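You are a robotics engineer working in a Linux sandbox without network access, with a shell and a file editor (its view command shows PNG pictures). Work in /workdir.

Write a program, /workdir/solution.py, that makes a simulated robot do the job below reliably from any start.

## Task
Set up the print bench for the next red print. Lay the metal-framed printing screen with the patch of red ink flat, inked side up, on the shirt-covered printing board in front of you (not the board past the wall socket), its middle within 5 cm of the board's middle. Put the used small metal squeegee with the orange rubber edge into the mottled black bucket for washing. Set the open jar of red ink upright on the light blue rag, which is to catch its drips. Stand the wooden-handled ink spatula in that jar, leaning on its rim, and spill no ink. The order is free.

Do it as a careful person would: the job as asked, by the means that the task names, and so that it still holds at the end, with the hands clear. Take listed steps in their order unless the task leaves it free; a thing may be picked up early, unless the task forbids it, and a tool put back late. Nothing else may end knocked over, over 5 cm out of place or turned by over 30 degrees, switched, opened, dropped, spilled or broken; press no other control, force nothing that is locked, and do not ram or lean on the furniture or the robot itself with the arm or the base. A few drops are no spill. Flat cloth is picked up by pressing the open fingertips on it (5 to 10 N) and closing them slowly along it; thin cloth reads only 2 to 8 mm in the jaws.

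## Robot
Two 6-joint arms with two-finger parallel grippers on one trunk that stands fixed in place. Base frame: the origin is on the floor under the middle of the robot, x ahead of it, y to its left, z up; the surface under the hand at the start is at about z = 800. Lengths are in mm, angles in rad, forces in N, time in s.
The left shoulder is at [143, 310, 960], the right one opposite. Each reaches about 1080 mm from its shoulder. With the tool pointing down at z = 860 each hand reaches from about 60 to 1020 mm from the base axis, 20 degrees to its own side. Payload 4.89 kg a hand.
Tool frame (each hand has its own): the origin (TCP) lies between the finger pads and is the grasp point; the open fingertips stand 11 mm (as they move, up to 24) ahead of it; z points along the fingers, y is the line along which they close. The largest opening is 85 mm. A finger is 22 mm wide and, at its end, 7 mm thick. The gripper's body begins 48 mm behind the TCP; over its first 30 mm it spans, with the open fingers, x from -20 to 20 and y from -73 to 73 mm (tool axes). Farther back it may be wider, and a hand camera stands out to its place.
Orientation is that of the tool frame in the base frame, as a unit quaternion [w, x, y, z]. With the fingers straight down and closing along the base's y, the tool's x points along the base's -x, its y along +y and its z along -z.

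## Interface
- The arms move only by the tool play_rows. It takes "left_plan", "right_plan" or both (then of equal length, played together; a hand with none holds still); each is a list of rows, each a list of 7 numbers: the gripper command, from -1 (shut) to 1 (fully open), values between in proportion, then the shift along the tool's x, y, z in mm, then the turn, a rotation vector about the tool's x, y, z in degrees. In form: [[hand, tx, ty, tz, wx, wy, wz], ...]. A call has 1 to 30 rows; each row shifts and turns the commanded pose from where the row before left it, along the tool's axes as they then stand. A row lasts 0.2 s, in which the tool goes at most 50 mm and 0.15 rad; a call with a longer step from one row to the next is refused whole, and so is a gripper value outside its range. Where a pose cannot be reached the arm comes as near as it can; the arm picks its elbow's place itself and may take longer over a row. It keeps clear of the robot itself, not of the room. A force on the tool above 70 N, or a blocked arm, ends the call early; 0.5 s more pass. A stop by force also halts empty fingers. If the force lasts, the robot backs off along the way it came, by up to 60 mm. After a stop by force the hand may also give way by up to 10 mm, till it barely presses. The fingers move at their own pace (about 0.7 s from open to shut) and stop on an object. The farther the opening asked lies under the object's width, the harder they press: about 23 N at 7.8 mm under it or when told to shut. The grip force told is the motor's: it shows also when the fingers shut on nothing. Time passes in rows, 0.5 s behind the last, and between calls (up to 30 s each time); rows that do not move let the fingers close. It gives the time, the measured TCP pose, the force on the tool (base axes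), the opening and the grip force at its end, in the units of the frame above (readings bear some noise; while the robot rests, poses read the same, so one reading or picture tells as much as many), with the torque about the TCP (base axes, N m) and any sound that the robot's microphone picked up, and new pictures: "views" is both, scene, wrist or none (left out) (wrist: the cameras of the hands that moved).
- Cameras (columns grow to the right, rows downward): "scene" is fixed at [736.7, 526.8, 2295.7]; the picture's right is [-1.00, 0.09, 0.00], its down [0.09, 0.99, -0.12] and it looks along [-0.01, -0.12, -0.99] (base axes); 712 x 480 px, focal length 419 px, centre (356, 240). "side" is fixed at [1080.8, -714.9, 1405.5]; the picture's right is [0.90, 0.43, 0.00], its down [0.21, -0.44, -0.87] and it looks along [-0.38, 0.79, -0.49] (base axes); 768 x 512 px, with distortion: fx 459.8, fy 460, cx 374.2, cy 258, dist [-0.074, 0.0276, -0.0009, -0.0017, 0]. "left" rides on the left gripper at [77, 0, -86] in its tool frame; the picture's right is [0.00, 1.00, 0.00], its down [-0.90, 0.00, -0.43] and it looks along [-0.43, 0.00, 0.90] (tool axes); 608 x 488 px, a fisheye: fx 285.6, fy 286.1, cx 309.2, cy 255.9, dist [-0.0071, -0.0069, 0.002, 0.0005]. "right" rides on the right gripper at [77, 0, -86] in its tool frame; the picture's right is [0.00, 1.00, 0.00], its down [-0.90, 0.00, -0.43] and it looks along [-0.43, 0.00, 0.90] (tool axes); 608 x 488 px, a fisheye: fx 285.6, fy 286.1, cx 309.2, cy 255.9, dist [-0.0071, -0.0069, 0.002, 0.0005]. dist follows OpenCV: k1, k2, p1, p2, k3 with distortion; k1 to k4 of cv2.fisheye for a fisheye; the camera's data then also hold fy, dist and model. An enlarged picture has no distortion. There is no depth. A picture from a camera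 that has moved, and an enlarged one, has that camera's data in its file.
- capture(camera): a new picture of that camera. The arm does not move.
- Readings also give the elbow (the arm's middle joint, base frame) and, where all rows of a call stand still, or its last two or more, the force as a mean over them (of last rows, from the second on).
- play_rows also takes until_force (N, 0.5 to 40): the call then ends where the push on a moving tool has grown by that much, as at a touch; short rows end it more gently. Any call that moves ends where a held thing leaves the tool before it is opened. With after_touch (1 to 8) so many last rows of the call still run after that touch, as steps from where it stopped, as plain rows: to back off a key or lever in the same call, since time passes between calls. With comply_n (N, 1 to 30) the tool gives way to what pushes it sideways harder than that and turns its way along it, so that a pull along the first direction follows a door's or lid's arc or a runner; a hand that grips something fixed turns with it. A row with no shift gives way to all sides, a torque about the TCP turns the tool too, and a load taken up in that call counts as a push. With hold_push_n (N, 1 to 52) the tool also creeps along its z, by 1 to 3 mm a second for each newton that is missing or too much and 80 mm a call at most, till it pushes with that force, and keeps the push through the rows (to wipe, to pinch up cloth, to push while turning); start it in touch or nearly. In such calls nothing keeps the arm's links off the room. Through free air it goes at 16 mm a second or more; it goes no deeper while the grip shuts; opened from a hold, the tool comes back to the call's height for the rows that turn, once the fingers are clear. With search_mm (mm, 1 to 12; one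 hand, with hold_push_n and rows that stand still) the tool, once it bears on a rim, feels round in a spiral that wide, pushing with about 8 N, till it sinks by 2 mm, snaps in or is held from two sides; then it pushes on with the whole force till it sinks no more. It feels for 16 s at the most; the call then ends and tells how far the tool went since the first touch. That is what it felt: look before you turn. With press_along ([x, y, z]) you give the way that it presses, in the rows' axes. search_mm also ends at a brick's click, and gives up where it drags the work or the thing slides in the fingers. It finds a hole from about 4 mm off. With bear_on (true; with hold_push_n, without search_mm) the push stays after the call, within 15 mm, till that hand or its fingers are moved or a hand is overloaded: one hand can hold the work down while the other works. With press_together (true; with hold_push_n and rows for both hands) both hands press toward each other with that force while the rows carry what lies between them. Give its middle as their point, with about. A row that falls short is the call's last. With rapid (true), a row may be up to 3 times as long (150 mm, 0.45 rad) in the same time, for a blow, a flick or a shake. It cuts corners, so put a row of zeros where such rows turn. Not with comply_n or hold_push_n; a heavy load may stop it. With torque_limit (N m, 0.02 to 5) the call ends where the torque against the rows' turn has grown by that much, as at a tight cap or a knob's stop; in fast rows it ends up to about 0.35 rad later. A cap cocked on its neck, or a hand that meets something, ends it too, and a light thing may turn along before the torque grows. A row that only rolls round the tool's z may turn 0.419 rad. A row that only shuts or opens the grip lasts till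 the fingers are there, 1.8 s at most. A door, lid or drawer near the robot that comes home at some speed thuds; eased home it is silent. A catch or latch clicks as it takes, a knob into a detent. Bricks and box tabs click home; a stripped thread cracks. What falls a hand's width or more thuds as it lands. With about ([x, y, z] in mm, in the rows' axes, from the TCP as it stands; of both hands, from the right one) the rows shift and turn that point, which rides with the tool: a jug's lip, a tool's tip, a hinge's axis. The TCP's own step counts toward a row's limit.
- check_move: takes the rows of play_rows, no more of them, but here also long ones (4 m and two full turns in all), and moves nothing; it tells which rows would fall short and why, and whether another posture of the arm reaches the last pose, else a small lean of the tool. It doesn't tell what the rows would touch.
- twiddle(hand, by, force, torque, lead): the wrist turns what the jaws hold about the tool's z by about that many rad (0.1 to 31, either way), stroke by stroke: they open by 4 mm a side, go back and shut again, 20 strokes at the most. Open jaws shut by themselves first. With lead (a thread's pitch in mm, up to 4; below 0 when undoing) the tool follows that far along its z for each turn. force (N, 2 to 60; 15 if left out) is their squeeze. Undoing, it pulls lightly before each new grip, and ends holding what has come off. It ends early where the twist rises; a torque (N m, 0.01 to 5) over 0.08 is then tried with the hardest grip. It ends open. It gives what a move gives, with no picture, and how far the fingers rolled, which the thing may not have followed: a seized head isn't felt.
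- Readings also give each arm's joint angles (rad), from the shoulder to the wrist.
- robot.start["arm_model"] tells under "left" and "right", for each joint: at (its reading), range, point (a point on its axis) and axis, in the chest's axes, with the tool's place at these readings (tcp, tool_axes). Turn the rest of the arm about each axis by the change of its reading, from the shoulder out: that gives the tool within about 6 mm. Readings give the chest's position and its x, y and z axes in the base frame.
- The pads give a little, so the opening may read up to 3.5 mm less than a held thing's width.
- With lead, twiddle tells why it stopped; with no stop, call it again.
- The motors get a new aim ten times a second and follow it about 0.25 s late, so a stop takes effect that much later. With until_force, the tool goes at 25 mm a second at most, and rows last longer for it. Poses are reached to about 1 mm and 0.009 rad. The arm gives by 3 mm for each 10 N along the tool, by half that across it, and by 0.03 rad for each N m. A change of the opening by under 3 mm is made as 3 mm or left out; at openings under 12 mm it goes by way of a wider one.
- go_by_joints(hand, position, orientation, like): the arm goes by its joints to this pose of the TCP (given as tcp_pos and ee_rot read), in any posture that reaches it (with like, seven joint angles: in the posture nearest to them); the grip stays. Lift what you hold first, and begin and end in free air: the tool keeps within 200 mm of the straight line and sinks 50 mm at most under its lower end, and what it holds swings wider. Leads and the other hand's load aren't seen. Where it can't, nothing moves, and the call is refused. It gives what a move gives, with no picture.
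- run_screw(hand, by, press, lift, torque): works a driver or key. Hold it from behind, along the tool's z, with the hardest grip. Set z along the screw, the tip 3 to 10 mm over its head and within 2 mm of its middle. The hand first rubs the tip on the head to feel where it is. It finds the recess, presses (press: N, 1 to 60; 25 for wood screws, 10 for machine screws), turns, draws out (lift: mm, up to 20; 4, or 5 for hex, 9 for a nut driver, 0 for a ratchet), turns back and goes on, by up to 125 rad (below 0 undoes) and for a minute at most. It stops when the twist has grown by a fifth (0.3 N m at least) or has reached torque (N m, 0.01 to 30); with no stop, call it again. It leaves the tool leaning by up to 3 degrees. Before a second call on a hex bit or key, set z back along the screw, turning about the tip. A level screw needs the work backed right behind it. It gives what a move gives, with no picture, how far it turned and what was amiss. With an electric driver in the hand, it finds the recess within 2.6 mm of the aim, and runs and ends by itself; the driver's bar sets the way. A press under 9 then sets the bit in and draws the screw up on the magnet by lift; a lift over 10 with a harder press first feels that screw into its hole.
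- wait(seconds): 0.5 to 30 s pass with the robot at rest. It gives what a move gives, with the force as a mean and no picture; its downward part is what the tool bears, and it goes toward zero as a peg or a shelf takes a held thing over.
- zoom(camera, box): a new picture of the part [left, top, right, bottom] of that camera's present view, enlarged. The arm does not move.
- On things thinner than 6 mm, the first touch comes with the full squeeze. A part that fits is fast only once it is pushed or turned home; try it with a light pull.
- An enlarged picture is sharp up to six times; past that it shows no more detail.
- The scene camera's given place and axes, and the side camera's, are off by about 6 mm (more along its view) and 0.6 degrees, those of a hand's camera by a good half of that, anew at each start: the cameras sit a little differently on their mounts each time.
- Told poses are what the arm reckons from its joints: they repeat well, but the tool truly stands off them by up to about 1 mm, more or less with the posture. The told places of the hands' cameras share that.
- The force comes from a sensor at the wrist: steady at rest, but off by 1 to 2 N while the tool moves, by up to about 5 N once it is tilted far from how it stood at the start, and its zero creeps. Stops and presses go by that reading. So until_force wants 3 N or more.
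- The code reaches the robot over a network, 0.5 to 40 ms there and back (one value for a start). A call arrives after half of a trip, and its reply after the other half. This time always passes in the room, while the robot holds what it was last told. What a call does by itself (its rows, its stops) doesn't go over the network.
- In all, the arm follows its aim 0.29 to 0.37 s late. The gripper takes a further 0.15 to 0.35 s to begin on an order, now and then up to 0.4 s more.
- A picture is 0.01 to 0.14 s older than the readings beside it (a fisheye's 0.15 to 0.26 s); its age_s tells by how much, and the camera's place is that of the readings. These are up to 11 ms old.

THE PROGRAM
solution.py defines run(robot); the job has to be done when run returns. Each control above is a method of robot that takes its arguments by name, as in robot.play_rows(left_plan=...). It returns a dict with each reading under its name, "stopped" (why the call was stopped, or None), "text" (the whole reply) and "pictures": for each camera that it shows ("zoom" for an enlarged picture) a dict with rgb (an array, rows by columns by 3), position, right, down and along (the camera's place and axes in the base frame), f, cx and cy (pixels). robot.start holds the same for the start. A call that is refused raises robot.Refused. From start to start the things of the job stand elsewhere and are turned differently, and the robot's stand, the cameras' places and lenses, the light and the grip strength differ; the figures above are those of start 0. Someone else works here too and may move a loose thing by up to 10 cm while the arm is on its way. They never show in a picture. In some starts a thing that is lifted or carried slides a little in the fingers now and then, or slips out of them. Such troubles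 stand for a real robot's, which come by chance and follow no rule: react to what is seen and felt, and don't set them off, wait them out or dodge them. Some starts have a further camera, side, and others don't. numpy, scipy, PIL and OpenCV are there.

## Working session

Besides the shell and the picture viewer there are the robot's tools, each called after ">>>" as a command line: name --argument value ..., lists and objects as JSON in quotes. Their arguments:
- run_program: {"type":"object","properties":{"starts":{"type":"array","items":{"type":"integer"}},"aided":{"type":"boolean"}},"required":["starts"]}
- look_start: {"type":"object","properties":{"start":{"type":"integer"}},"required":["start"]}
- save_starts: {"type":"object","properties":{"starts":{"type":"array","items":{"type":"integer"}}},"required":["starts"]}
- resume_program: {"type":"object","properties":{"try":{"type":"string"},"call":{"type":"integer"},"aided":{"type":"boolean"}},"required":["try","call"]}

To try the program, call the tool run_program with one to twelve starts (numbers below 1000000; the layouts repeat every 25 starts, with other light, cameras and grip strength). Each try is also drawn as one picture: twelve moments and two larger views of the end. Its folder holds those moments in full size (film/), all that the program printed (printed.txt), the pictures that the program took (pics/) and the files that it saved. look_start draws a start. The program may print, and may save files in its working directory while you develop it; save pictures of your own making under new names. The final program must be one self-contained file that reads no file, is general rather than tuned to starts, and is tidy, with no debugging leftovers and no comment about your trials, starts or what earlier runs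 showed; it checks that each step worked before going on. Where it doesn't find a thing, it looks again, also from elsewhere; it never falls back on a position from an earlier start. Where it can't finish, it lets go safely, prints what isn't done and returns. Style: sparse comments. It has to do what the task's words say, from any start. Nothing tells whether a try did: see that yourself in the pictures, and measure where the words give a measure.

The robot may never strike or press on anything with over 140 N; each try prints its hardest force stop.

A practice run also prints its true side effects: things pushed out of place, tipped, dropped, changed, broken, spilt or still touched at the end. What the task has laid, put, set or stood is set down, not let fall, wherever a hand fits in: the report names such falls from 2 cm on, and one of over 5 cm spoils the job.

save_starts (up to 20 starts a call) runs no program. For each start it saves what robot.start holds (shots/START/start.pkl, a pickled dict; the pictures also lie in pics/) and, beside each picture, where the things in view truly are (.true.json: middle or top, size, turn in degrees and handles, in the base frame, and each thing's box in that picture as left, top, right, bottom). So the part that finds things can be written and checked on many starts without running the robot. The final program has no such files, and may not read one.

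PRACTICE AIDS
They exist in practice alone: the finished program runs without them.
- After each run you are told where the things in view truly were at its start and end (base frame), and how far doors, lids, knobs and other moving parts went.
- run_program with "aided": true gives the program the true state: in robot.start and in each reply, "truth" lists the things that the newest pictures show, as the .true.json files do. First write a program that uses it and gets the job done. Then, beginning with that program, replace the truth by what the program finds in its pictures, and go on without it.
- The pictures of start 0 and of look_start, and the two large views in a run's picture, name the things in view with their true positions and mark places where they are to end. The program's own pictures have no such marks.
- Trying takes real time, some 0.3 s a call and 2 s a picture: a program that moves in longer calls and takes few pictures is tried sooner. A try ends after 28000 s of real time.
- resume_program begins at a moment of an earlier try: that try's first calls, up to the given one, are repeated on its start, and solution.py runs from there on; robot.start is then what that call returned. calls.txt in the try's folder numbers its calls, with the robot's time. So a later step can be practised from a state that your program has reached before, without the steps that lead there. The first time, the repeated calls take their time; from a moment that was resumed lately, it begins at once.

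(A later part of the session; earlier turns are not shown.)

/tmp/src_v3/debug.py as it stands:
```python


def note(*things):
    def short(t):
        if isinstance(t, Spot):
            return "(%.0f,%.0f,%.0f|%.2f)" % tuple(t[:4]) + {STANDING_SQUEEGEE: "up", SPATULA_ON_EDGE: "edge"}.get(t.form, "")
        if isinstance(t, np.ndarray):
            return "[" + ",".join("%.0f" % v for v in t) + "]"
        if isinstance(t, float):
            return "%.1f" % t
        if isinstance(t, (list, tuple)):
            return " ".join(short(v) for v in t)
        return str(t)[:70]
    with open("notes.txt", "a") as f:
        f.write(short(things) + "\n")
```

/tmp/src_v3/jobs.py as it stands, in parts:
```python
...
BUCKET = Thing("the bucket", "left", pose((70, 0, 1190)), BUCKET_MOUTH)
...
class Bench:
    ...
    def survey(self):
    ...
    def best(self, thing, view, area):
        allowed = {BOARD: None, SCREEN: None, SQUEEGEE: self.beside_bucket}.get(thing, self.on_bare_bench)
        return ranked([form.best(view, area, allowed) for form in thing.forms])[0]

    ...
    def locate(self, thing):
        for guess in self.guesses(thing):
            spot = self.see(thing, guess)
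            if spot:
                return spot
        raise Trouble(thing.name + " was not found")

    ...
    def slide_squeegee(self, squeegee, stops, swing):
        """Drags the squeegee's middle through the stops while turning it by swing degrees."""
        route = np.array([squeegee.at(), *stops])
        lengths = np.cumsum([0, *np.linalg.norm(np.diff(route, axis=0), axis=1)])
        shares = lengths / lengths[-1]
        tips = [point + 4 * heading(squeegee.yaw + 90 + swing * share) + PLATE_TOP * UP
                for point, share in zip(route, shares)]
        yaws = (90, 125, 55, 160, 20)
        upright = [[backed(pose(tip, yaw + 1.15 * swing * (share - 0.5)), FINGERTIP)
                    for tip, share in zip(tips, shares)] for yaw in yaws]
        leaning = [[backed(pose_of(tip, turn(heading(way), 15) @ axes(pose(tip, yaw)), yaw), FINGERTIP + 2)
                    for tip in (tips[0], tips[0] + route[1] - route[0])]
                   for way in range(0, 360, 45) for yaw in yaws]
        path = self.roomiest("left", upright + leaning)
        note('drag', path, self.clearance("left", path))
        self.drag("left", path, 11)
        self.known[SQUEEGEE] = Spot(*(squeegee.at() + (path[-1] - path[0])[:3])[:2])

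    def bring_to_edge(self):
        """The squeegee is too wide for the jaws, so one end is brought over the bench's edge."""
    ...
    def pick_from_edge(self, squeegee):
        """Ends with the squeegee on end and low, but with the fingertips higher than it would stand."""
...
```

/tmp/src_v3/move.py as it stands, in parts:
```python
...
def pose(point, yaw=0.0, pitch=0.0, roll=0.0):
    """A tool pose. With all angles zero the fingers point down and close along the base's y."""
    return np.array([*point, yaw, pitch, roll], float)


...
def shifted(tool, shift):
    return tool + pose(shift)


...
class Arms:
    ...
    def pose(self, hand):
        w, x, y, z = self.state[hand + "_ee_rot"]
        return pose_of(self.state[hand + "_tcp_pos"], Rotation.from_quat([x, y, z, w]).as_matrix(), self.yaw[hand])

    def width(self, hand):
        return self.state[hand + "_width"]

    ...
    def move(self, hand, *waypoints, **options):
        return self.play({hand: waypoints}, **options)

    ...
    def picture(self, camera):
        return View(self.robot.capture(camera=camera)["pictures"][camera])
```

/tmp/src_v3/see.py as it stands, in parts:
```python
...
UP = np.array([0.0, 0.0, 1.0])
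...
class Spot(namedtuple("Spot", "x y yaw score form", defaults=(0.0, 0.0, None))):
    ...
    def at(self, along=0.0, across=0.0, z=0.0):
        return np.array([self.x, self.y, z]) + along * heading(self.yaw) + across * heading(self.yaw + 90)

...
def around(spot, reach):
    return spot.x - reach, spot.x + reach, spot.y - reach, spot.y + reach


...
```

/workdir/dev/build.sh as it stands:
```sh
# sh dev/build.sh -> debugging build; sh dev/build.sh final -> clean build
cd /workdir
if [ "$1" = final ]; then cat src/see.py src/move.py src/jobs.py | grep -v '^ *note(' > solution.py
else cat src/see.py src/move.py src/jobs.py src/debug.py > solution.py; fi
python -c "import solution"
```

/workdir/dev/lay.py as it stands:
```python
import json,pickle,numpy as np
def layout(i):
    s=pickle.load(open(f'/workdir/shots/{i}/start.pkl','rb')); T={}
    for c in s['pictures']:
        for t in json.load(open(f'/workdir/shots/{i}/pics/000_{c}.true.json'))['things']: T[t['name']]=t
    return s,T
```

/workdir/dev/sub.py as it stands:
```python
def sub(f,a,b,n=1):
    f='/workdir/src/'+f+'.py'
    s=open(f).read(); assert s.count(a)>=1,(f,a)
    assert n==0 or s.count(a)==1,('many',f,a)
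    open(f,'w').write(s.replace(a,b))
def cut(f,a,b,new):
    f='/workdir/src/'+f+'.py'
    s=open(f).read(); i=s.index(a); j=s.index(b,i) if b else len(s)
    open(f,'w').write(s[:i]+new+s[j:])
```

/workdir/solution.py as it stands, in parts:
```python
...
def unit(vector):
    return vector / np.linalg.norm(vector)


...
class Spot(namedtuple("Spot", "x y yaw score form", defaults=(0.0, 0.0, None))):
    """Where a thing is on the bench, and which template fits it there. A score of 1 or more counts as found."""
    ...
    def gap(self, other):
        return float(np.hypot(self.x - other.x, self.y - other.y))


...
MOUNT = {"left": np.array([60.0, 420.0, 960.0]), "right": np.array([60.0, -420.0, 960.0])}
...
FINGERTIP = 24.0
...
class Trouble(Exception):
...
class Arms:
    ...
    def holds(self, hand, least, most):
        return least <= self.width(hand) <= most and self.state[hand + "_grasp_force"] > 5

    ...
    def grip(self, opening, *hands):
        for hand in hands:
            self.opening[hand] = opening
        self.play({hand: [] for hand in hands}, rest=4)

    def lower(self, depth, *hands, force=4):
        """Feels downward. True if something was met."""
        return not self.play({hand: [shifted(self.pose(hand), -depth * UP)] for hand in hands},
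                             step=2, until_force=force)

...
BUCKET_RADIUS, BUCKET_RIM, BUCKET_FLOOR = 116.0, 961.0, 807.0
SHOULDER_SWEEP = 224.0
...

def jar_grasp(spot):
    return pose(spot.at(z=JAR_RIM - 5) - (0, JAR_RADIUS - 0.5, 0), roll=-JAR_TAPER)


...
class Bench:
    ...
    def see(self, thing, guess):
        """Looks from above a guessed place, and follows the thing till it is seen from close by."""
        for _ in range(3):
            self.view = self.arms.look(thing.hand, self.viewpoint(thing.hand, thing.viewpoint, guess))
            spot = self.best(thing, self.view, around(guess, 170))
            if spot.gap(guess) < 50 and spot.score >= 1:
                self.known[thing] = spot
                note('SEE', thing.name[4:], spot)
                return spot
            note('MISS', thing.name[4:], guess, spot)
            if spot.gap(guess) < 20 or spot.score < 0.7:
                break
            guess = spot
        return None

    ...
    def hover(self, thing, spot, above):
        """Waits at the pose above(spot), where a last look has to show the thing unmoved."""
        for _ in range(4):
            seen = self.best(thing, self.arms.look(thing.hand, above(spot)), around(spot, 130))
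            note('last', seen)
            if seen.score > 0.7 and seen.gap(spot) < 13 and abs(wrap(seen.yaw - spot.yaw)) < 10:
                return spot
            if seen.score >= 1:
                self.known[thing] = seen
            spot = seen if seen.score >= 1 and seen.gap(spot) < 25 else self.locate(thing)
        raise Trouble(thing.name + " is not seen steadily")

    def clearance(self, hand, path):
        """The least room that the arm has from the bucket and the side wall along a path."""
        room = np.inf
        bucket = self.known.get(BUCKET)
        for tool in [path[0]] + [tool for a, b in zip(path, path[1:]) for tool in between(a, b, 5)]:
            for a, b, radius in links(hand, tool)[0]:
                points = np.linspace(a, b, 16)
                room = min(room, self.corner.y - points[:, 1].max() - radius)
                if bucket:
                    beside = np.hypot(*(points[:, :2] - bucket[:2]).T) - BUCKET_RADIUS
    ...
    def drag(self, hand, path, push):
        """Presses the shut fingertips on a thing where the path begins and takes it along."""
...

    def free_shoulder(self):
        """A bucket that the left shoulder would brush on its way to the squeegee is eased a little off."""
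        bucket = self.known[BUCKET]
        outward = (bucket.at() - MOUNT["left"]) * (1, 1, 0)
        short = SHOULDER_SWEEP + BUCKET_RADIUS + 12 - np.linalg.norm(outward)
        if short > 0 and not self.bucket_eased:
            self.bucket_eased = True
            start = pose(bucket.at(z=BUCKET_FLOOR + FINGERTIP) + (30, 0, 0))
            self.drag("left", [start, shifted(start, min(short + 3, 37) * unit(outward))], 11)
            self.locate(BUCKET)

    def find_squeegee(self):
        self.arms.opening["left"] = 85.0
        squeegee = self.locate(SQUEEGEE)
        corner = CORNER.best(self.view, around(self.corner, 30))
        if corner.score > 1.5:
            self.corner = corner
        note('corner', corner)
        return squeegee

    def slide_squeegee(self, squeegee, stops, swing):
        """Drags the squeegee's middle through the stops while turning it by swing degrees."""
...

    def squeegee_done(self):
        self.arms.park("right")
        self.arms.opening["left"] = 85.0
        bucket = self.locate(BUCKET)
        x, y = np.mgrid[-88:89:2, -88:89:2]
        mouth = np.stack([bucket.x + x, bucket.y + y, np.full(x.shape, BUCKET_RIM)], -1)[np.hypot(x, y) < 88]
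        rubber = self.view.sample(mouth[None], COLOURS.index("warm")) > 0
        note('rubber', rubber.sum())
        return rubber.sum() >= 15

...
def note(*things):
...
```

```bash
cd /workdir; cat dev/moved.py; cat src/see.py; ls runs/032_start115 runs/032_start115/pics | head -40
```

```text
import sys,glob,re,numpy as np; sys.path.insert(0,'/workdir/dev')
from lay import layout
N={'squeegee':'small squeegee','bucket':'small bucket','jar':'red ink jar','rag':'wiping rag','spatula':'ink spatula','screen':'inking screen'}
for run in sys.argv[1:]:
  for d in sorted(glob.glob(f'/workdir/runs/{run}_start*')):
    i=int(d.split('start')[-1]); T={**layout(i%25)[1]}; seen=set(); out=[]
    for l in open(d+'/notes.txt'):
        m=re.match(r'SEE (\w+) \((-?\d+),(-?\d+)',l)
        if m and m[1] in N and m[1] not in seen and N[m[1]] in T:
            seen.add(m[1]); e=np.array([int(m[2]),int(m[3])])-T[N[m[1]]]['centre'][:2]
            if np.hypot(*e)>14: out.append((m[1],e.tolist()))
    if out: print(i,out)
"""Sets up the print bench: squeegee into the bucket, jar onto the rag, screen onto the board, spatula into the jar."""
from collections import namedtuple

import cv2
import numpy as np
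from scipy.spatial.transform import Rotation

BENCH = 800.0
UP = np.array([0.0, 0.0, 1.0])


def heading(degrees):
    return np.array([np.cos(np.radians(degrees)), np.sin(np.radians(degrees)), 0.0])


def unit(vector):
    return vector / np.linalg.norm(vector)


def turn(axis, degrees):
    return Rotation.from_rotvec(np.radians(degrees) * np.asarray(axis, float)).as_matrix()


def wrap(degrees, period=360.0):
    return (degrees + period / 2) % period - period / 2


class Spot(namedtuple("Spot", "x y yaw score form", defaults=(0.0, 0.0, None))):
    """Where a thing is on the bench, and which template fits it there. A score of 1 or more counts as found."""

    def at(self, along=0.0, across=0.0, z=0.0):
        return np.array([self.x, self.y, z]) + along * heading(self.yaw) + across * heading(self.yaw + 90)

    def gap(self, other):
        return float(np.hypot(self.x - other.x, self.y - other.y))


# ---------------------------------------------------------------- seeing

COLOURS = ("wood", "grey", "dark", "blue", "red", "orange", "warm", "mesh", "blade", "pale", "mottled")


def ramp(value, zero, one):
    return np.clip((value - zero) / (one - zero), 0, 1)


def colour_maps(rgb):
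    """How much each pixel has each colour, with the bench's wood as the white balance."""
    logs = np.log(cv2.GaussianBlur(rgb.astype(np.float32), (0, 0), 0.8) + 6)
    u, v, light = logs[..., 0] - logs[..., 1], logs[..., 1] - logs[..., 2], logs.mean(2)
    woody = (u > 0.1) & (u < 0.45) & (v > 0.17) & (v < 0.6) & (light > 3.6)
    if woody.sum() < 500:
        woody[:] = True
    u, v, light = (channel - np.median(channel[woody]) for channel in (u, v, light))
    plain = ramp(abs(u + 0.2), 0.2, 0.08) * ramp(abs(v + 0.3), 0.22, 0.1)
    dark = ramp(light, -0.4, -0.8) * ramp(u, 0.3, 0.0) * ramp(v, -0.05, -0.2)
    blue = ramp(u, -0.2, -0.36) * ramp(v, -0.1, -0.25) * ramp(light, -0.6, -0.3)
    red = ramp(u, 0.2, 0.7)
    grey = plain * ramp(light, -0.9, -0.5)
    warm = ramp(v, -0.2, -0.05)
    paler = ramp(light - cv2.GaussianBlur(light, (0, 0), 8), -0.05, 0.15) * ramp(abs(u + 0.05), 0.35, 0.2)
    speckle = abs(light - cv2.medianBlur(light, 5)) + abs(light - cv2.GaussianBlur(light, (0, 0), 3))
    return {
        "wood": ramp(abs(u), 0.2, 0.07) * ramp(abs(v), 0.22, 0.07),
        "grey": grey,
        "dark": dark,
        "blue": blue,
        "red": red,
        "orange": np.maximum(ramp(v, 0.08, 0.32), red),
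        "warm": np.maximum(warm, red),
        "mesh": np.maximum(blue, red),
        "blade": np.maximum(ramp(v, -0.1, -0.24) * ramp(light, -0.9, -0.5) * (1 - blue), red),
        "pale": np.maximum(paler * (1 - blue), warm * ramp(cv2.GaussianBlur(warm, (0, 0), 12), 0.8, 0.6)),
        "mottled": plain * ramp(cv2.GaussianBlur(light, (0, 0), 2), 0.35, 0.1)
        * ramp(cv2.medianBlur(speckle, 5), 0.01, 0.04),
    }


class View:
    """A picture as evidence for (+1) and against (-1) each colour; 0 where nothing can be seen."""

    def __init__(self, picture):
        self.camera = picture
        self.origin = np.array(picture["position"], np.float32)
        self.axes = np.array([picture[key] for key in ("right", "down", "along")], np.float32).T
        self.height, self.width = picture["rgb"].shape[:2]
        maps = colour_maps(picture["rgb"])
        visible = np.ones((self.height, self.width), np.uint8)
        if picture.get("model") == "fisheye":
            rows, columns = np.indices(visible.shape)
            fingers = (maps["dark"] > 0.5) & (rows > picture["cy"] + 0.12 * picture["f"])
            visible[cv2.dilate(fingers.astype(np.uint8), np.ones((9, 9), np.uint8)) > 0] = 0
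            visible[np.hypot(rows - picture["cy"], columns - picture["cx"]) > 1.02 * picture["f"]] = 0
        self.evidence = np.vstack([(2 * maps[name] - 1) * visible for name in COLOURS]).astype(np.float32)

    def project(self, points):
        camera = self.camera
        x, y, z = np.moveaxis((points.astype(np.float32) - self.origin) @ self.axes, -1, 0)
        radius = np.hypot(x, y) + 1e-6
        k = camera.get("dist") if camera.get("dist") is not None else [0.0] * 4
        if camera.get("model") == "fisheye":
            angle = np.arctan2(radius, z)
            bent = angle * (1 + angle ** 2 * (k[0] + angle ** 2 * (k[1] + angle ** 2 * (k[2] + angle ** 2 * k[3]))))
        else:
            slope = np.minimum(radius / np.maximum(z, 1e-3), 3)
            bent = slope * (1 + slope ** 2 * (k[0] + slope ** 2 * k[1]))
        return (camera["cx"] + camera["f"] * bent * x / radius,
                camera["cy"] + camera.get("fy", camera["f"]) * bent * y / radius)

    def sample(self, points, colours):
        """Evidence at points (rows by columns by 3) for colours given by their index."""
        column, row = self.project(points)
        inside = (row >= 0) & (row <= self.height - 1) & (column >= 0) & (column <= self.width - 1)
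        row = np.clip(row, 0, self.height - 1) + self.height * colours
        column = np.clip(column, 0, self.width - 1)
        return inside * cv2.remap(self.evidence, column.astype(np.float32), row.astype(np.float32), cv2.INTER_LINEAR)


def box(x0, x1, y0, y1):
    return [(x0, y0), (x1, y0), (x1, y1), (x0, y1)]


def circle(radius):
    return [radius * heading(angle)[:2] for angle in range(0, 360, 15)]


def mirrored(half):
    return half + [(x, -y) for x, y in reversed(half)]


def dots(xs, ys, *zs):
    return [(x, y, z) for x in xs for y in ys for z in zs]


def band(outline, z, insets, spacing, closed=True):
    """Points along a counter-clockwise outline, set in (or, below zero, out) by each of insets."""
    corners = np.array(outline, float)
    points = []
    for a, b in zip(corners if closed else corners[:-1], np.roll(corners, -1, 0)):
        length = np.linalg.norm(b - a)
        inward = np.array([a[1] - b[1], b[0] - a[0]]) / length
        count = max(1, round(length / spacing))
        points += [(*(a + (b - a) * (i + 0.5) / count + inset * inward), z) for i in range(count) for inset in insets]
    return points


class Template:
    """Points of a thing with the colour that each should (weight above zero) or should not have."""

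    def __init__(self, parts, radius, step, yaws, enough):
        self.points = np.array([point for points, _, _ in parts for point in points])
        self.colours = np.array([COLOURS.index(colour) for points, colour, _ in parts for _ in points])
        self.weights = np.array([weight / len(points) for points, _, weight in parts for _ in points])
        self.weights /= abs(self.weights).sum() * enough
        self.radius, self.step, self.yaws = radius, step, list(yaws)

    def scores(self, view, centres, yaw):
        shifts = np.column_stack([centres, np.zeros(len(centres))])
        return view.sample(shifts[:, None] + self.points @ turn(UP, yaw).T, self.colours) @ self.weights

    def fit(self, view, centres, yaw):
        scores = self.scores(view, centres, yaw)
        return Spot(*centres[scores.argmax()], wrap(yaw), float(scores.max()), self)

    def polish(self, view, spot):
        nearby = np.mgrid[-2:3, -2:3].reshape(2, -1).T
        for step in self.step * np.array([0.5, 0.5, 0.25, 0.25, 0.1, 0.1, 0.04]):
            swings = np.degrees(step / self.radius) * np.array([0, -1, 1, -2, 2] if len(self.yaws) > 1 else [0])
            spot = ranked([spot] + [self.fit(view, spot[:2] + step * nearby, spot.yaw + swing) for swing in swings])[0]
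        return spot

    def best(self, view, area, allowed=None):
        x0, x1, y0, y1 = area
        centres = np.mgrid[x0:x1 + 1:self.step, y0:y1 + 1:self.step].reshape(2, -1).T
        if allowed:
            centres = centres[allowed(*centres.T)]
        if not len(centres):
            return Spot(x0, y0)
        rough = ranked([self.fit(view, centres, yaw) for yaw in self.yaws])
        return ranked([self.polish(view, spot) for spot in rough[:4]])[0]


def ranked(spots):
    return sorted(spots, key=lambda spot: -spot.score)


def around(spot, reach):
    return spot.x - reach, spot.x + reach, spot.y - reach, spot.y + reach


SHIRT_OUTLINE = mirrored([(-277, -10), (-287, -55), (-325, -88), (-292, -240), (-222, -388), (-70, -388),
                          (-100, -242), (318, -242)])
BLADE_OUTLINE = mirrored([(5, -9), (35, -18), (95, -19), (103, -11)])
MESH_OUTLINE = box(-248, 247, -181, 165)

SHIRT = Template([(band(SHIRT_OUTLINE, 808, (4, 12, 30), 70), "dark", 1),
                  (band(SHIRT_OUTLINE, 808, (-4, -12, -30), 70), "dark", -1)],
                 radius=350, step=25, yaws=(-6, 0, 6), enough=0.45)
INKED_MESH = Template([(band(MESH_OUTLINE, 815, (3, 9, 30), 60), "mesh", 2),
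                       (band(MESH_OUTLINE, 815, (-3, -9, -30), 60), "mesh", -2),
                       (band(box(-226, 88, 84, 180), 815, (15,), 40), "red", 1),
                       (band(box(-316, 304, -225, 225), 842, (4, 26), 60), "grey", 1)],
                      radius=280, step=25, yaws=range(-30, 31, 6), enough=0.4)
CORNER = Template([(band([(300, 0), (0, 0), (0, -300)], BENCH, (2, 6, 14), 25, closed=False), "wood", 1),
                   (band([(300, 0), (0, 0), (0, -300)], BENCH, (-2, -6, -14), 25, closed=False), "wood", -1)],
                  radius=300, step=10, yaws=(0,), enough=0.3)
LYING_SQUEEGEE = Template([(band(box(-54, 54, -54, 29), 818, (2, 7, 22), 22), "grey", 2),
                           (band(box(-54, 54, 29, 55), 811, (3, 9), 22), "orange", 2),
                           (band(box(-54, 54, -54, 55), 814, (-2, -7), 22), "grey", -1),
                           (band(box(-54, 54, -54, 55), 811, (-3, -8), 22), "orange", -1)],
                          radius=60, step=10, yaws=range(0, 360, 15), enough=0.55)
STANDING_SQUEEGEE = Template([(band(box(-2, 30, -8, 8), 910, (2, 6), 8), "grey", 2),
                              (dots(range(2, 30, 8), (-15, -11, 11, 15), 910), "grey", -2),
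                              (band(box(-52, -12, -10, 10), 910, (3,), 8), "warm", -1),
                              (band(box(30, 55, -4, 4), 910, (2,), 6), "orange", 1)],
                             radius=45, step=6, yaws=range(0, 360, 12), enough=0.7)
BUCKET_MOUTH = Template([(band(circle(121), 961, (30, 55, 85), 30), "mottled", 2),
                         (band(circle(121), 961, (2, 7), 30), "wood", -1),
                         (band(circle(121), 961, (-2, -7), 30), "wood", 1),
                         (band(circle(121), 961, (-16,), 30), "mottled", -1)],
                        radius=121, step=12, yaws=(0,), enough=0.3)
JAR_MOUTH = Template([(band(circle(55), 885, (2, 6, 14), 15), "red", 1),
                      (band(circle(55), 885, (-2, -6, -14), 15), "red", -1)],
                     radius=55, step=10, yaws=(0,), enough=0.45)
BLUE_CLOTH = Template([(band(box(-95, 95, -95, 95), 803, (4, 12, 24), 32), "blue", 1),
                       (band(box(-95, 95, -95, 95), 803, (-4, -12, -24), 32), "blue", -1)],
                      radius=110, step=14, yaws=range(-45, 45, 15), enough=0.35)
FLAT_SPATULA = Template([(band(BLADE_OUTLINE, 805, (2, 7), 14), "blade", 2),
                         (band(BLADE_OUTLINE, 805, (-2, -7), 14), "blade", -2),
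                         (band(box(-103, 3, -11, 11), 815, (3, 8), 14), "pale", 1),
                         (band(box(-103, 3, -11, 11), 812, (-4,), 14), "pale", -1)],
                        radius=70, step=8, yaws=range(0, 360, 10), enough=0.55)
SPATULA_ON_EDGE = Template([(dots(range(10, 100, 8), (0,), 814, 826), "blade", 2),
                            (dots(range(10, 100, 8), (-9, 9), 820), "blade", -2),
                            (band(box(-103, 3, -7, 7), 822, (4,), 12), "pale", 1),
                            (band(box(-103, 3, -7, 7), 815, (-5,), 12), "pale", -1)],
                           radius=70, step=5, yaws=range(0, 360, 8), enough=0.71)
HANDLE_ON_RIM = Template([(band(box(-52, -30, -11, 11), 892, (4, 8), 8), "red", -2),
                          (band(box(-52, -30, -11, 11), 892, (4, 8), 8), "warm", 1),
                          (dots((-42, -36, -30), (-23, -18, 18, 23), 888), "red", 2)],
                         radius=30, step=3, yaws=range(0, 360, 6), enough=0.65)
runs/032_start115:
calls.txt
film
film.png
pics
printed.txt
solution.py

runs/032_start115/pics:
000_left.json
000_left.png
000_right.json
000_right.png
000_scene.json
000_scene.png
000_side.json
000_side.png
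004_scene.json
004_scene.png
006_left.json
006_left.png
009_left.json
009_left.png
019_left.json
019_left.png
021_left.json
021_left.png
024_left.json
024_left.png
034_left.json
034_left.png
044_left.json
044_left.png
054_left.json
054_left.png
064_left.json
064_left.png
066_left.json
066_left.png
068_left.json
```

```bash
cd /workdir; cat > dev/d6.py <<'E'

def run(robot):
    b = Bench(robot); arms = b.arms
    def tr(tag):
        r = robot.capture(camera="side")
        T = {t["name"]: t for t in r["truth"]}
        t = T.get("small bucket", {}); s = T.get("small squeegee", {})
        print(tag, arms.pose("left").round(0), arms.width("left"), t.get("centre"), t.get("tilt"), s.get("centre"), arms.state["stopped"], np.round(arms.state["left_wrist_force"],1))
    b.survey(); b.locate(BUCKET)
    sq = b.bring_to_edge(); tr("edge")
    print(b.pick_from_edge(sq)); tr("picked")
    bucket = b.locate_held = b.known[BUCKET]
    here = arms.pose("left")
    way = (bucket.at() - here[:3]) * (1, 1, 0)
    beside = shifted(here, way * max(0, 1 - 205 / np.linalg.norm(way)))
    arms.move("left", beside, shifted(beside, 122 * UP), pose(bucket.at(z=1105), 90), step=36, rest=2)
    bucket = b.best(BUCKET, arms.picture("left"), around(bucket, 130)); print(bucket[:4])
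    for z in (1070, 1040, 1020, 1000, 970, 945):
        arms.move("left", pose(bucket.at(z=z), 90), step=10, rest=2, until_force=3)
        print(b.best(BUCKET, arms.picture("left"), around(bucket, 130))[:4]); tr("down")
        robot.wait(seconds=1); tr("waited")
E
cat src/see.py src/move.py src/jobs.py src/debug.py dev/d6.py > solution.py
```

```text
(no output)
```

>>> run_program --starts '[115]' --aided true

```text
start 115: the program crashed; ended at 124 s after 79 calls; force stops 0; side effects: none; picture: runs/035_start115/film.png
truly, at the start (base frame, mm): inking screen middle [881.0, 630.0, 827.0], turned -90.0 degrees; left platen top [878.0, -10.0, 812.0], turned -90.0 degrees; small squeegee middle [434.0, 704.0, 810.0], turned -150.0 degrees; small bucket middle [347.0, 310.0, 880.0], turned -177.0 degrees; red ink jar middle [446.0, -130.0, 843.0], turned 57.0 degrees; wiping rag middle [400.0, 61.0, 802.0], its own corners [[295.0, 148.0, 800.0], [310.0, -43.0, 800.0], [501.0, -24.0, 800.0], [485.0, 165.0, 800.0]], 96% lying open; ink spatula middle [313.0, -250.0, 808.0], turned 0.0 degrees; red jar top [446.0, -130.0, 804.0], turned 57.0 degrees
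truly, at the end (base frame, mm): inking screen middle [881.0, 630.0, 827.0], turned -90.0 degrees; left platen top [878.0, -10.0, 812.0], turned -90.0 degrees; small squeegee middle [394.0, 795.0, 810.0], turned -150.0 degrees; small bucket middle [380.0, 331.0, 880.0], turned 170.0 degrees; red ink jar middle [446.0, -130.0, 843.0], turned 57.0 degrees; wiping rag middle [400.0, 61.0, 802.0], its own corners [[295.0, 148.0, 800.0], [310.0, -43.0, 800.0], [501.0, -24.0, 800.0], [485.0, 165.0, 800.0]], 96% lying open; ink spatula middle [313.0, -250.0, 808.0], turned 0.0 degrees; red jar top [446.0, -130.0, 804.0], turned 57.0 degrees
Traceback (most recent call last):
  File "solution.py", line 1002, in run
    sq = b.bring_to_edge(); tr("edge")
  File "solution.py", line 662, in bring_to_edge
    raise Trouble("the squeegee could not be brought to the edge")
<run_path>.Trouble: the squeegee could not be brought to the edge
```

```bash
cd /workdir; cat runs/035_start115/notes.txt | cut -c1-220; cat runs/035_start115/calls.txt | cut -c1-150 | head -50
```

```text
SEE printing board (879,-6,-0|1.37)
SEE bucket (350,316,0|1.96)
SEE squeegee (428,704,-150|1.64)
corner (248,899,0|2.72)
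drag [435,696,843,89,-11,-11] [355,783,843,89,-11,-11] 6.1
STOP left [435,696,843,89,-11,-11] 0.0 (left hand): the force on the tool changed by as much as was asked; th
SEE squeegee (349,791,-149|1.62)
corner (247,900,0|3.22)
drag [355,783,843,89,-11,-11] [395,784,843,89,-11,-11] 6.1
STOP left [355,783,843,89,-11,-11] 0.0 (left hand): the force on the tool changed by as much as was asked; th
SEE squeegee (386,795,-150|1.62)
corner (247,900,0|3.24)
drag [393,787,843,89,-11,-11] [395,784,843,89,-11,-11] 9.5
STOP left [394,787,843,89,-11,-11] 0.0 (left hand): the force on the tool changed by as much as was asked; th
SEE squeegee (386,795,-150|1.63)
corner (247,900,0|3.23)
drag [393,786,843,89,-11,-11] [395,785,843,89,-11,-11] 9.4
STOP left [393,786,842,89,-10,-10] 0.0 (left hand): the force on the tool changed by as much as was asked; th
SEE squeegee (386,794,-150|1.62)
corner (247,899,0|3.21)
drag [393,786,843,55,-3,-15] [395,784,843,55,-3,-15] 9.5
STOP left [392,786,842,54,-3,-15] 0.0 (left hand): the force on the tool changed by as much as was asked; th
SEE squeegee (387,794,-150|1.63)
corner (247,900,0|3.21)
drag [393,786,843,89,-11,-11] [395,785,843,89,-11,-11] 9.5
STOP left [393,786,842,89,-11,-11] 0.0 (left hand): the force on the tool changed by as much as was asked; th
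SEE squeegee (388,794,-150|1.63)
corner (247,900,0|3.24)
drag [394,786,843,89,-11,-11] [395,785,843,89,-11,-11] 9.6
STOP left [395,786,843,89,-11,-11] 0.0 (left hand): the force on the tool changed by as much as was asked; th
SEE squeegee (387,794,-150|1.63)
corner (247,900,0|3.20)
drag [394,786,843,89,-11,-11] [395,785,843,89,-11,-11] 9.6
STOP left [394,786,843,89,-11,-11] 0.0 (left hand): the force on the tool changed by as much as was asked; th
SEE squeegee (387,794,-150|1.62)
corner (247,900,0|3.22)
drag [394,786,843,89,-11,-11] [395,785,843,89,-11,-11] 9.6
STOP left [394,785,842,89,-11,-11] 0.0 (left hand): the force on the tool changed by as much as was asked; th
1 1.9 s play_rows
2 5.0 s play_rows
3 5.1 s capture
4 9.1 s play_rows
5 9.1 s capture
6 12.3 s play_rows
7 12.3 s capture
8 17.7 s play_rows
9 17.7 s capture
10 19.7 s play_rows
11 20.8 s play_rows
12 23.4 s play_rows
13 24.7 s play_rows
14 28.0 s play_rows
15 29.3 s play_rows
16 31.2 s play_rows
17 31.2 s capture
18 33.8 s play_rows
19 34.9 s play_rows
20 37.6 s play_rows
21 38.9 s play_rows
22 40.6 s play_rows
23 41.9 s play_rows
24 43.8 s play_rows
25 43.8 s capture
26 45.7 s play_rows
27 46.8 s play_rows
28 49.4 s play_rows
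29 50.7 s play_rows
30 51.8 s play_rows
31 53.1 s play_rows
32 55.0 s play_rows
33 55.0 s capture
34 57.6 s play_rows
35 58.5 s play_rows
36 61.3 s play_rows
37 62.6 s play_rows
38 63.7 s play_rows
39 65.0 s play_rows
40 66.9 s play_rows
41 66.9 s capture
42 69.2 s play_rows
43 70.3 s play_rows
44 73.1 s play_rows
45 74.4 s play_rows
46 75.5 s play_rows
47 76.9 s play_rows
48 79.2 s play_rows
49 79.2 s capture
50 81.1 s play_rows
```

View /workdir/runs/035_start115/film.png

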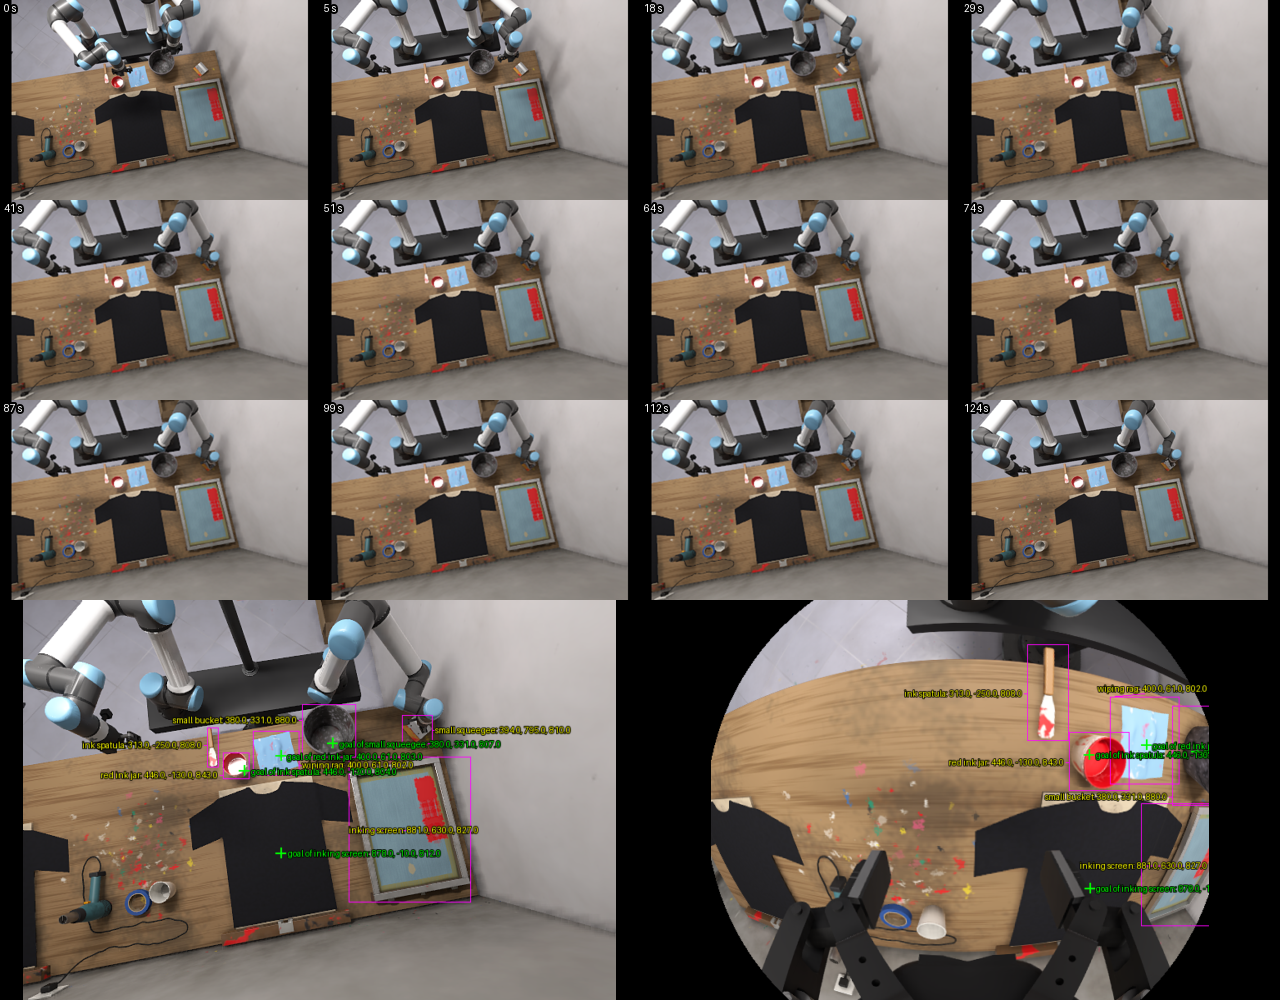

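```bash
cd /workdir; sh dev/build.sh; cat > /tmp/c1.py <<'E'
import sys; sys.path.insert(0,'/workdir')
import numpy as np, solution as S
from solution import *
class R: start={}
b=Bench(R()); b.board=Spot(879,-6); b.corner=Spot(247,900)
S.note=lambda *a:None
def roomiest(hand,paths):
    print([round(b.clearance(hand,p)) for p in paths[:5]], 'lean max', round(max(b.clearance(hand,p) for p in paths[5:])))
    return paths[0]
b.roomiest=roomiest; b.drag=lambda *a:None
for bk in [(350,316),(385,303),(360,407),(397,405),(345,380),(380,380),(380,450),(420,480),(400,520)]:
    b.known[BUCKET]=Spot(*bk); print(bk)
    inland=np.array([347,793,0.]); edge=np.array([268,808,0.])
    b.slide_squeegee(Spot(428,704,-150),[inland],-30)
    b.slide_squeegee(Spot(386,795,-150),[inland+(41,0,0),inland],-30)
    b.slide_squeegee(Spot(347,793,180),[edge],0)
E
python /tmp/c1.py
```

```text
(350, 316)
[2, 2, 2, 2, 2] lean max 6
[2, 2, 2, 2, 2] lean max 9
[2, 2, 2, 2, 2] lean max 4
(385, 303)
[39, 39, 39, 39, 38] lean max 43
[39, 39, 39, 36, 38] lean max 46
[39, 39, 39, 26, 26] lean max 41
(360, 407)
[7, 7, 7, 7, 7] lean max 21
[7, 7, 7, 7, 7] lean max 26
[-3, -3, -3, -3, -3] lean max 5
(397, 405)
[43, 43, 43, 43, 38] lean max 55
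[43, 43, 43, 36, 38] lean max 60
[34, 34, 34, 26, 26] lean max 41
(345, 380)
[-11, -11, -11, -11, -11] lean max 0
[-11, -11, -11, -11, -11] lean max 6
[-18, -18, -18, -18, -18] lean max -13
(380, 380)
[24, 24, 24, 24, 24] lean max 34
[24, 24, 24, 24, 24] lean max 39
[17, 17, 17, 17, 17] lean max 22
(380, 450)
[39, 39, 38, 39, 38] lean max 53
[39, 39, 39, 36, 38] lean max 60
[25, 25, 25, 25, 25] lean max 37
(420, 480)
[5, 36, 4, 32, 30] lean max 40
[57, 46, 48, 36, 38] lean max 75
[44, 44, 44, 26, 26] lean max 75
(400, 520)
[-24, 2, -24, -6, -13] lean max 11
[52, 46, 48, 36, 38] lean max 57
[44, 44, 44, 26, 26] lean max 61
```

```bash
cd /workdir/dev; python - <<'E'
from sub import *
sub('jobs','''        path = self.roomiest("left", upright + leaning)
''','''        path = self.roomiest("left", upright + leaning if lengths[1] > 20 else upright)
''')
E
cd ..; cat src/see.py src/move.py src/jobs.py src/debug.py dev/d6.py > solution.py
```

```text
(no output)
```

>>> run_program --starts '[115]' --aided true

```text
start 115: the program ran to its end; ended at 122 s after 88 calls; force stops 0; side effects: small squeegee is still touched; picture: runs/036_start115/film.png
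truly, at the start (base frame, mm): inking screen middle [881.0, 630.0, 827.0], turned -90.0 degrees; left platen top [878.0, -10.0, 812.0], turned -90.0 degrees; small squeegee middle [434.0, 704.0, 810.0], turned -150.0 degrees; small bucket middle [347.0, 310.0, 880.0], turned -177.0 degrees; red ink jar middle [446.0, -130.0, 843.0], turned 57.0 degrees; wiping rag middle [400.0, 61.0, 802.0], its own corners [[295.0, 148.0, 800.0], [310.0, -43.0, 800.0], [501.0, -24.0, 800.0], [485.0, 165.0, 800.0]], 96% lying open; ink spatula middle [313.0, -250.0, 808.0], turned 0.0 degrees; red jar top [446.0, -130.0, 804.0], turned 57.0 degrees
truly, at the end (base frame, mm): inking screen middle [881.0, 630.0, 827.0], turned -90.0 degrees; left platen top [878.0, -10.0, 812.0], turned -90.0 degrees; small squeegee middle [378.0, 341.0, 886.0], turned -92.0 degrees; small bucket middle [385.0, 334.0, 880.0], turned 165.0 degrees; red ink jar middle [446.0, -130.0, 843.0], turned 57.0 degrees; wiping rag middle [400.0, 61.0, 802.0], its own corners [[295.0, 148.0, 800.0], [310.0, -43.0, 800.0], [501.0, -24.0, 800.0], [485.0, 165.0, 800.0]], 96% lying open; ink spatula middle [313.0, -250.0, 808.0], turned 0.0 degrees; red jar top [446.0, -130.0, 804.0], turned 57.0 degrees
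edge [ 268.  772. 1039.   90.    0.   -0.] 85.3 [384.0, 336.0, 880.0] 0 [270.0, 807.0, 810.0] None [ 0.2  0.  -0.6]
True
picked [392. 763. 969.  90.  -0.   0.] 16.0 [385.0, 334.0, 880.0] 0 [392.0, 770.0, 910.0] None [-0.2  0.3 -1.3]
(np.float64(377.48), np.float64(334.21999999999997), np.float64(0.0), 1.3571817956312942)
(np.float64(379.0), np.float64(335.02), np.float64(0.0), 1.425212064481996)
down [ 377.  334. 1070.   90.   -0.   -0.] 16.0 [385.0, 334.0, 880.0] 0 [378.0, 340.0, 1011.0] None [ 0.  -0.4 -0.9]
waited [ 377.  334. 1070.   90.   -0.   -0.] 16.0 [385.0, 334.0, 880.0] 0 [377.0, 340.0, 1011.0] None [ 0.  -0.4 -0.9]
(np.float64(380.79999999999995), np.float64(335.61999999999995), np.float64(0.0), 1.0953876365200377)
down [ 378.  334. 1040.   90.    0.   -0.] 16.0 [385.0, 334.0, 880.0] 0 [379.0, 341.0, 981.0] None [-0.4  0.4 -1.2]
waited [ 378.  334. 1040.   90.    0.   -0.] 16.0 [385.0, 334.0, 880.0] 0 [379.0, 341.0, 981.0] None [-0.4  0.4 -1.2]
(np.float64(377.2), np.float64(337.41999999999996), np.float64(0.0), 0.964418351236317)
down [ 378.  334. 1020.   90.   -0.   -0.] 16.0 [385.0, 334.0, 880.0] 0 [378.0, 340.0, 961.0] None [-0.2  0.4 -1.5]
waited [ 378.  334. 1020.   90.   -0.   -0.] 16.0 [385.0, 334.0, 880.0] 0 [378.0, 340.0, 961.0] None [-0.2  0.4 -1.5]
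(np.float64(378.52000000000004), np.float64(313.17999999999995), np.float64(0.0), 0.7730558073424078)
down [ 378.  334. 1001.   90.    0.    0.] 16.0 [385.0, 334.0, 880.0] 0 [378.0, 340.0, 941.0] None [-0.1  0.5 -0.9]
waited [ 378.  334. 1001.   90.    0.    0.] 16.0 [385.0, 334.0, 880.0] 0 [378.0, 340.0, 941.0] None [-0.1  0.5 -0.9]
(np.float64(380.68), np.float64(299.02), np.float64(0.0), 0.6280259932218879)
down [378. 334. 970.  90.  -0.  -0.] 16.0 [385.0, 334.0, 880.0] 0 [378.0, 340.0, 911.0] None [-0.2  0.2 -0.9]
waited [378. 334. 970.  90.  -0.  -0.] 16.0 [385.0, 334.0, 880.0] 0 [378.0, 340.0, 911.0] None [-0.2  0.2 -0.9]
(np.float64(384.52000000000004), np.float64(300.93999999999994), np.float64(0.0), 0.5182369810839494)
down [378. 335. 945.  90.  -0.  -0.] 16.0 [385.0, 334.0, 880.0] 0 [378.0, 341.0, 886.0] None [ 0.   0.1 -0.4]
waited [378. 335. 945.  90.  -0.  -0.] 16.0 [385.0, 334.0, 880.0] 0 [378.0, 341.0, 886.0] None [ 0.   0.1 -0.4]
```

```bash
cd /workdir; d=$(ls -d runs/*_start115 | tail -1); echo $d; cat $d/notes.txt | cut -c1-160; cat $d/printed.txt | cut -c1-200
```

```text
runs/036_start115
SEE printing board (879,-8,0|1.37)
SEE bucket (349,316,0|1.94)
SEE squeegee (428,704,-150|1.64)
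corner (248,898,0|2.71)
drag [434,696,843,89,-11,-11] [355,783,843,89,-11,-11] 5.4
STOP left [435,695,842,89,-11,-11] 0.0 (left hand): the force on the tool changed by as much as was asked; th
SEE squeegee (348,791,-150|1.63)
corner (246,899,0|3.21)
drag [355,783,843,89,-11,-11] [394,784,843,89,-11,-11] 5.3
STOP left [355,783,843,89,-11,-11] 0.0 (left hand): the force on the tool changed by as much as was asked; th
SEE squeegee (384,794,-150|1.63)
corner (247,900,0|3.23)
drag [386,791,842,107,0,0] [390,789,842,104,0,0] [347,789,842,73,0,0] 1.4
STOP left [385,791,842,107,-0,-0] 0.0 (left hand): the force on the tool changed by as much as was asked; th
SEE squeegee (350,792,-173|1.62)
corner (246,899,0|3.23)
drag [344,788,843,159,14,5] [261,803,843,159,14,5] 3.1
STOP left [344,788,844,159,14,5] 0.0 (left hand): the force on the tool changed by as much as was asked; th
SEE squeegee (276,809,-176|1.49)
corner (246,899,0|2.57)
drag [276,805,842,92,0,0] [267,803,842,88,0,0] 3.8
STOP left [276,805,842,92,-0,-0] 0.0 (left hand): the force on the tool changed by as much as was asked; th
SEE squeegee (268,807,-179|1.46)
corner (246,899,0|2.56)
edge [ 268.  772. 1039.   90.    0.   -0.] 85.3 [384.0, 336.0, 880.0] 0 [270.0, 807.0, 810.0] None [ 0.2  0.  -0.6]
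True
picked [392. 763. 969.  90.  -0.   0.] 16.0 [385.0, 334.0, 880.0] 0 [392.0, 770.0, 910.0] None [-0.2  0.3 -1.3]
(np.float64(377.48), np.float64(334.21999999999997), np.float64(0.0), 1.3571817956312942)
(np.float64(379.0), np.float64(335.02), np.float64(0.0), 1.425212064481996)
down [ 377.  334. 1070.   90.   -0.   -0.] 16.0 [385.0, 334.0, 880.0] 0 [378.0, 340.0, 1011.0] None [ 0.  -0.4 -0.9]
waited [ 377.  334. 1070.   90.   -0.   -0.] 16.0 [385.0, 334.0, 880.0] 0 [377.0, 340.0, 1011.0] None [ 0.  -0.4 -0.9]
(np.float64(380.79999999999995), np.float64(335.61999999999995), np.float64(0.0), 1.0953876365200377)
down [ 378.  334. 1040.   90.    0.   -0.] 16.0 [385.0, 334.0, 880.0] 0 [379.0, 341.0, 981.0] None [-0.4  0.4 -1.2]
waited [ 378.  334. 1040.   90.    0.   -0.] 16.0 [385.0, 334.0, 880.0] 0 [379.0, 341.0, 981.0] None [-0.4  0.4 -1.2]
(np.float64(377.2), np.float64(337.41999999999996), np.float64(0.0), 0.964418351236317)
down [ 378.  334. 1020.   90.   -0.   -0.] 16.0 [385.0, 334.0, 880.0] 0 [378.0, 340.0, 961.0] None [-0.2  0.4 -1.5]
waited [ 378.  334. 1020.   90.   -0.   -0.] 16.0 [385.0, 334.0, 880.0] 0 [378.0, 340.0, 961.0] None [-0.2  0.4 -1.5]
(np.float64(378.52000000000004), np.float64(313.17999999999995), np.float64(0.0), 0.7730558073424078)
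down [ 378.  334. 1001.   90.    0.    0.] 16.0 [385.0, 334.0, 880.0] 0 [378.0, 340.0, 941.0] None [-0.1  0.5 -0.9]
waited [ 378.  334. 1001.   90.    0.    0.] 16.0 [385.0, 334.0, 880.0] 0 [378.0, 340.0, 941.0] None [-0.1  0.5 -0.9]
(np.float64(380.68), np.float64(299.02), np.float64(0.0), 0.6280259932218879)
down [378. 334. 970.  90.  -0.  -0.] 16.0 [385.0, 334.0, 880.0] 0 [378.0, 340.0, 911.0] None [-0.2  0.2 -0.9]
waited [378. 334. 970.  90.  -0.  -0.] 16.0 [385.0, 334.0, 880.0] 0 [378.0, 340.0, 911.0] None [-0.2  0.2 -0.9]
(np.float64(384.52000000000004), np.float64(300.93999999999994), np.float64(0.0), 0.5182369810839494)
down [378. 335. 945.  90.  -0.  -0.] 16.0 [385.0, 334.0, 880.0] 0 [378.0, 341.0, 886.0] None [ 0.   0.1 -0.4]
waited [378. 335. 945.  90.  -0.  -0.] 16.0 [385.0, 334.0, 880.0] 0 [378.0, 341.0, 886.0] None [ 0.   0.1 -0.4]
```

```bash
cd /workdir/dev; python - <<'E'
from sub import *
cut('jobs','    def free_shoulder(self):','    def find_squeegee','''    def free_shoulder(self):
        """A bucket that the left shoulder would brush on its way to the squeegee is eased a little off."""
        arms = self.arms
        if self.bucket_eased or not shoulder_shift(self.known[BUCKET]).any():
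            return
        arms.opening["left"] = 0.0
        bucket = self.hover(BUCKET, self.known[BUCKET], lambda bucket: pose(bucket.at(30, z=BUCKET_RIM + 45)))
        above, start = arms.pose("left"), pose(bucket.at(30, z=BUCKET_FLOOR + FINGERTIP))
        if shoulder_shift(bucket).any():
            if not arms.move("left", shifted(start, 30 * UP), step=8, until_force=3):
                arms.move("left", above, step=15)
                raise Trouble("the way into the bucket is not free")
            self.bucket_eased = True
            self.drag("left", [start, shifted(start, shoulder_shift(bucket))], 11)
        self.locate(BUCKET)

''')
sub('jobs','''def jar_grasp(spot):''','''def shoulder_shift(bucket):
    """The shift that takes the bucket out of the left shoulder's sweep, short of putting it out of place."""
    outward = (bucket.at() - MOUNT["left"]) * (1, 1, 0)
    short = SHOULDER_SWEEP + BUCKET_RADIUS + 12 - np.linalg.norm(outward)
    return (min(short + 3, 37) if short > 0 else 0) * unit(outward)


def jar_grasp(spot):''')
cut('jobs','''        for _ in range(3):
            if not arms.move("left", *path, pose(bucket.at(z=1105)''','    def squeegee_done','''        for _ in range(4):
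            if not (arms.move("left", *path, pose(bucket.at(z=1105), 90), step=36, rest=2)
                    and arms.holds("left", 12, 28)):
                return
            seen = self.best(BUCKET, arms.picture("left"), around(bucket, 130))
            note('bucket', seen, arms.width('left'))
            if seen.score < 0.7:
                break
            path, moved, bucket = [], seen.gap(bucket), seen
            self.known[BUCKET] = bucket
            if moved < 25 and arms.move("left", pose(bucket.at(z=945), 90), step=8, until_force=4):
                arms.lower(70, "left", force=3)
                arms.grip(arms.width("left") + 10, "left")
                arms.move("left", shifted(arms.pose("left"), 60 * UP), step=12)
                return
        arms.move("left", pose(bucket.at(z=1105), 90), shifted(here, 122 * UP), here, step=30)
        raise Trouble("the squeegee could not be lowered into the bucket")

''')
E
cd ..; sh dev/build.sh; sed -n '/def free_shoulder/,/def find_squeegee/p;/def stand_in_bucket/,/def squeegee_done/p' solution.py | head -5
```

```text
    def free_shoulder(self):
        """A bucket that the left shoulder would brush on its way to the squeegee is eased a little off."""
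        arms = self.arms
        if self.bucket_eased or not shoulder_shift(self.known[BUCKET]).any():
            return
```

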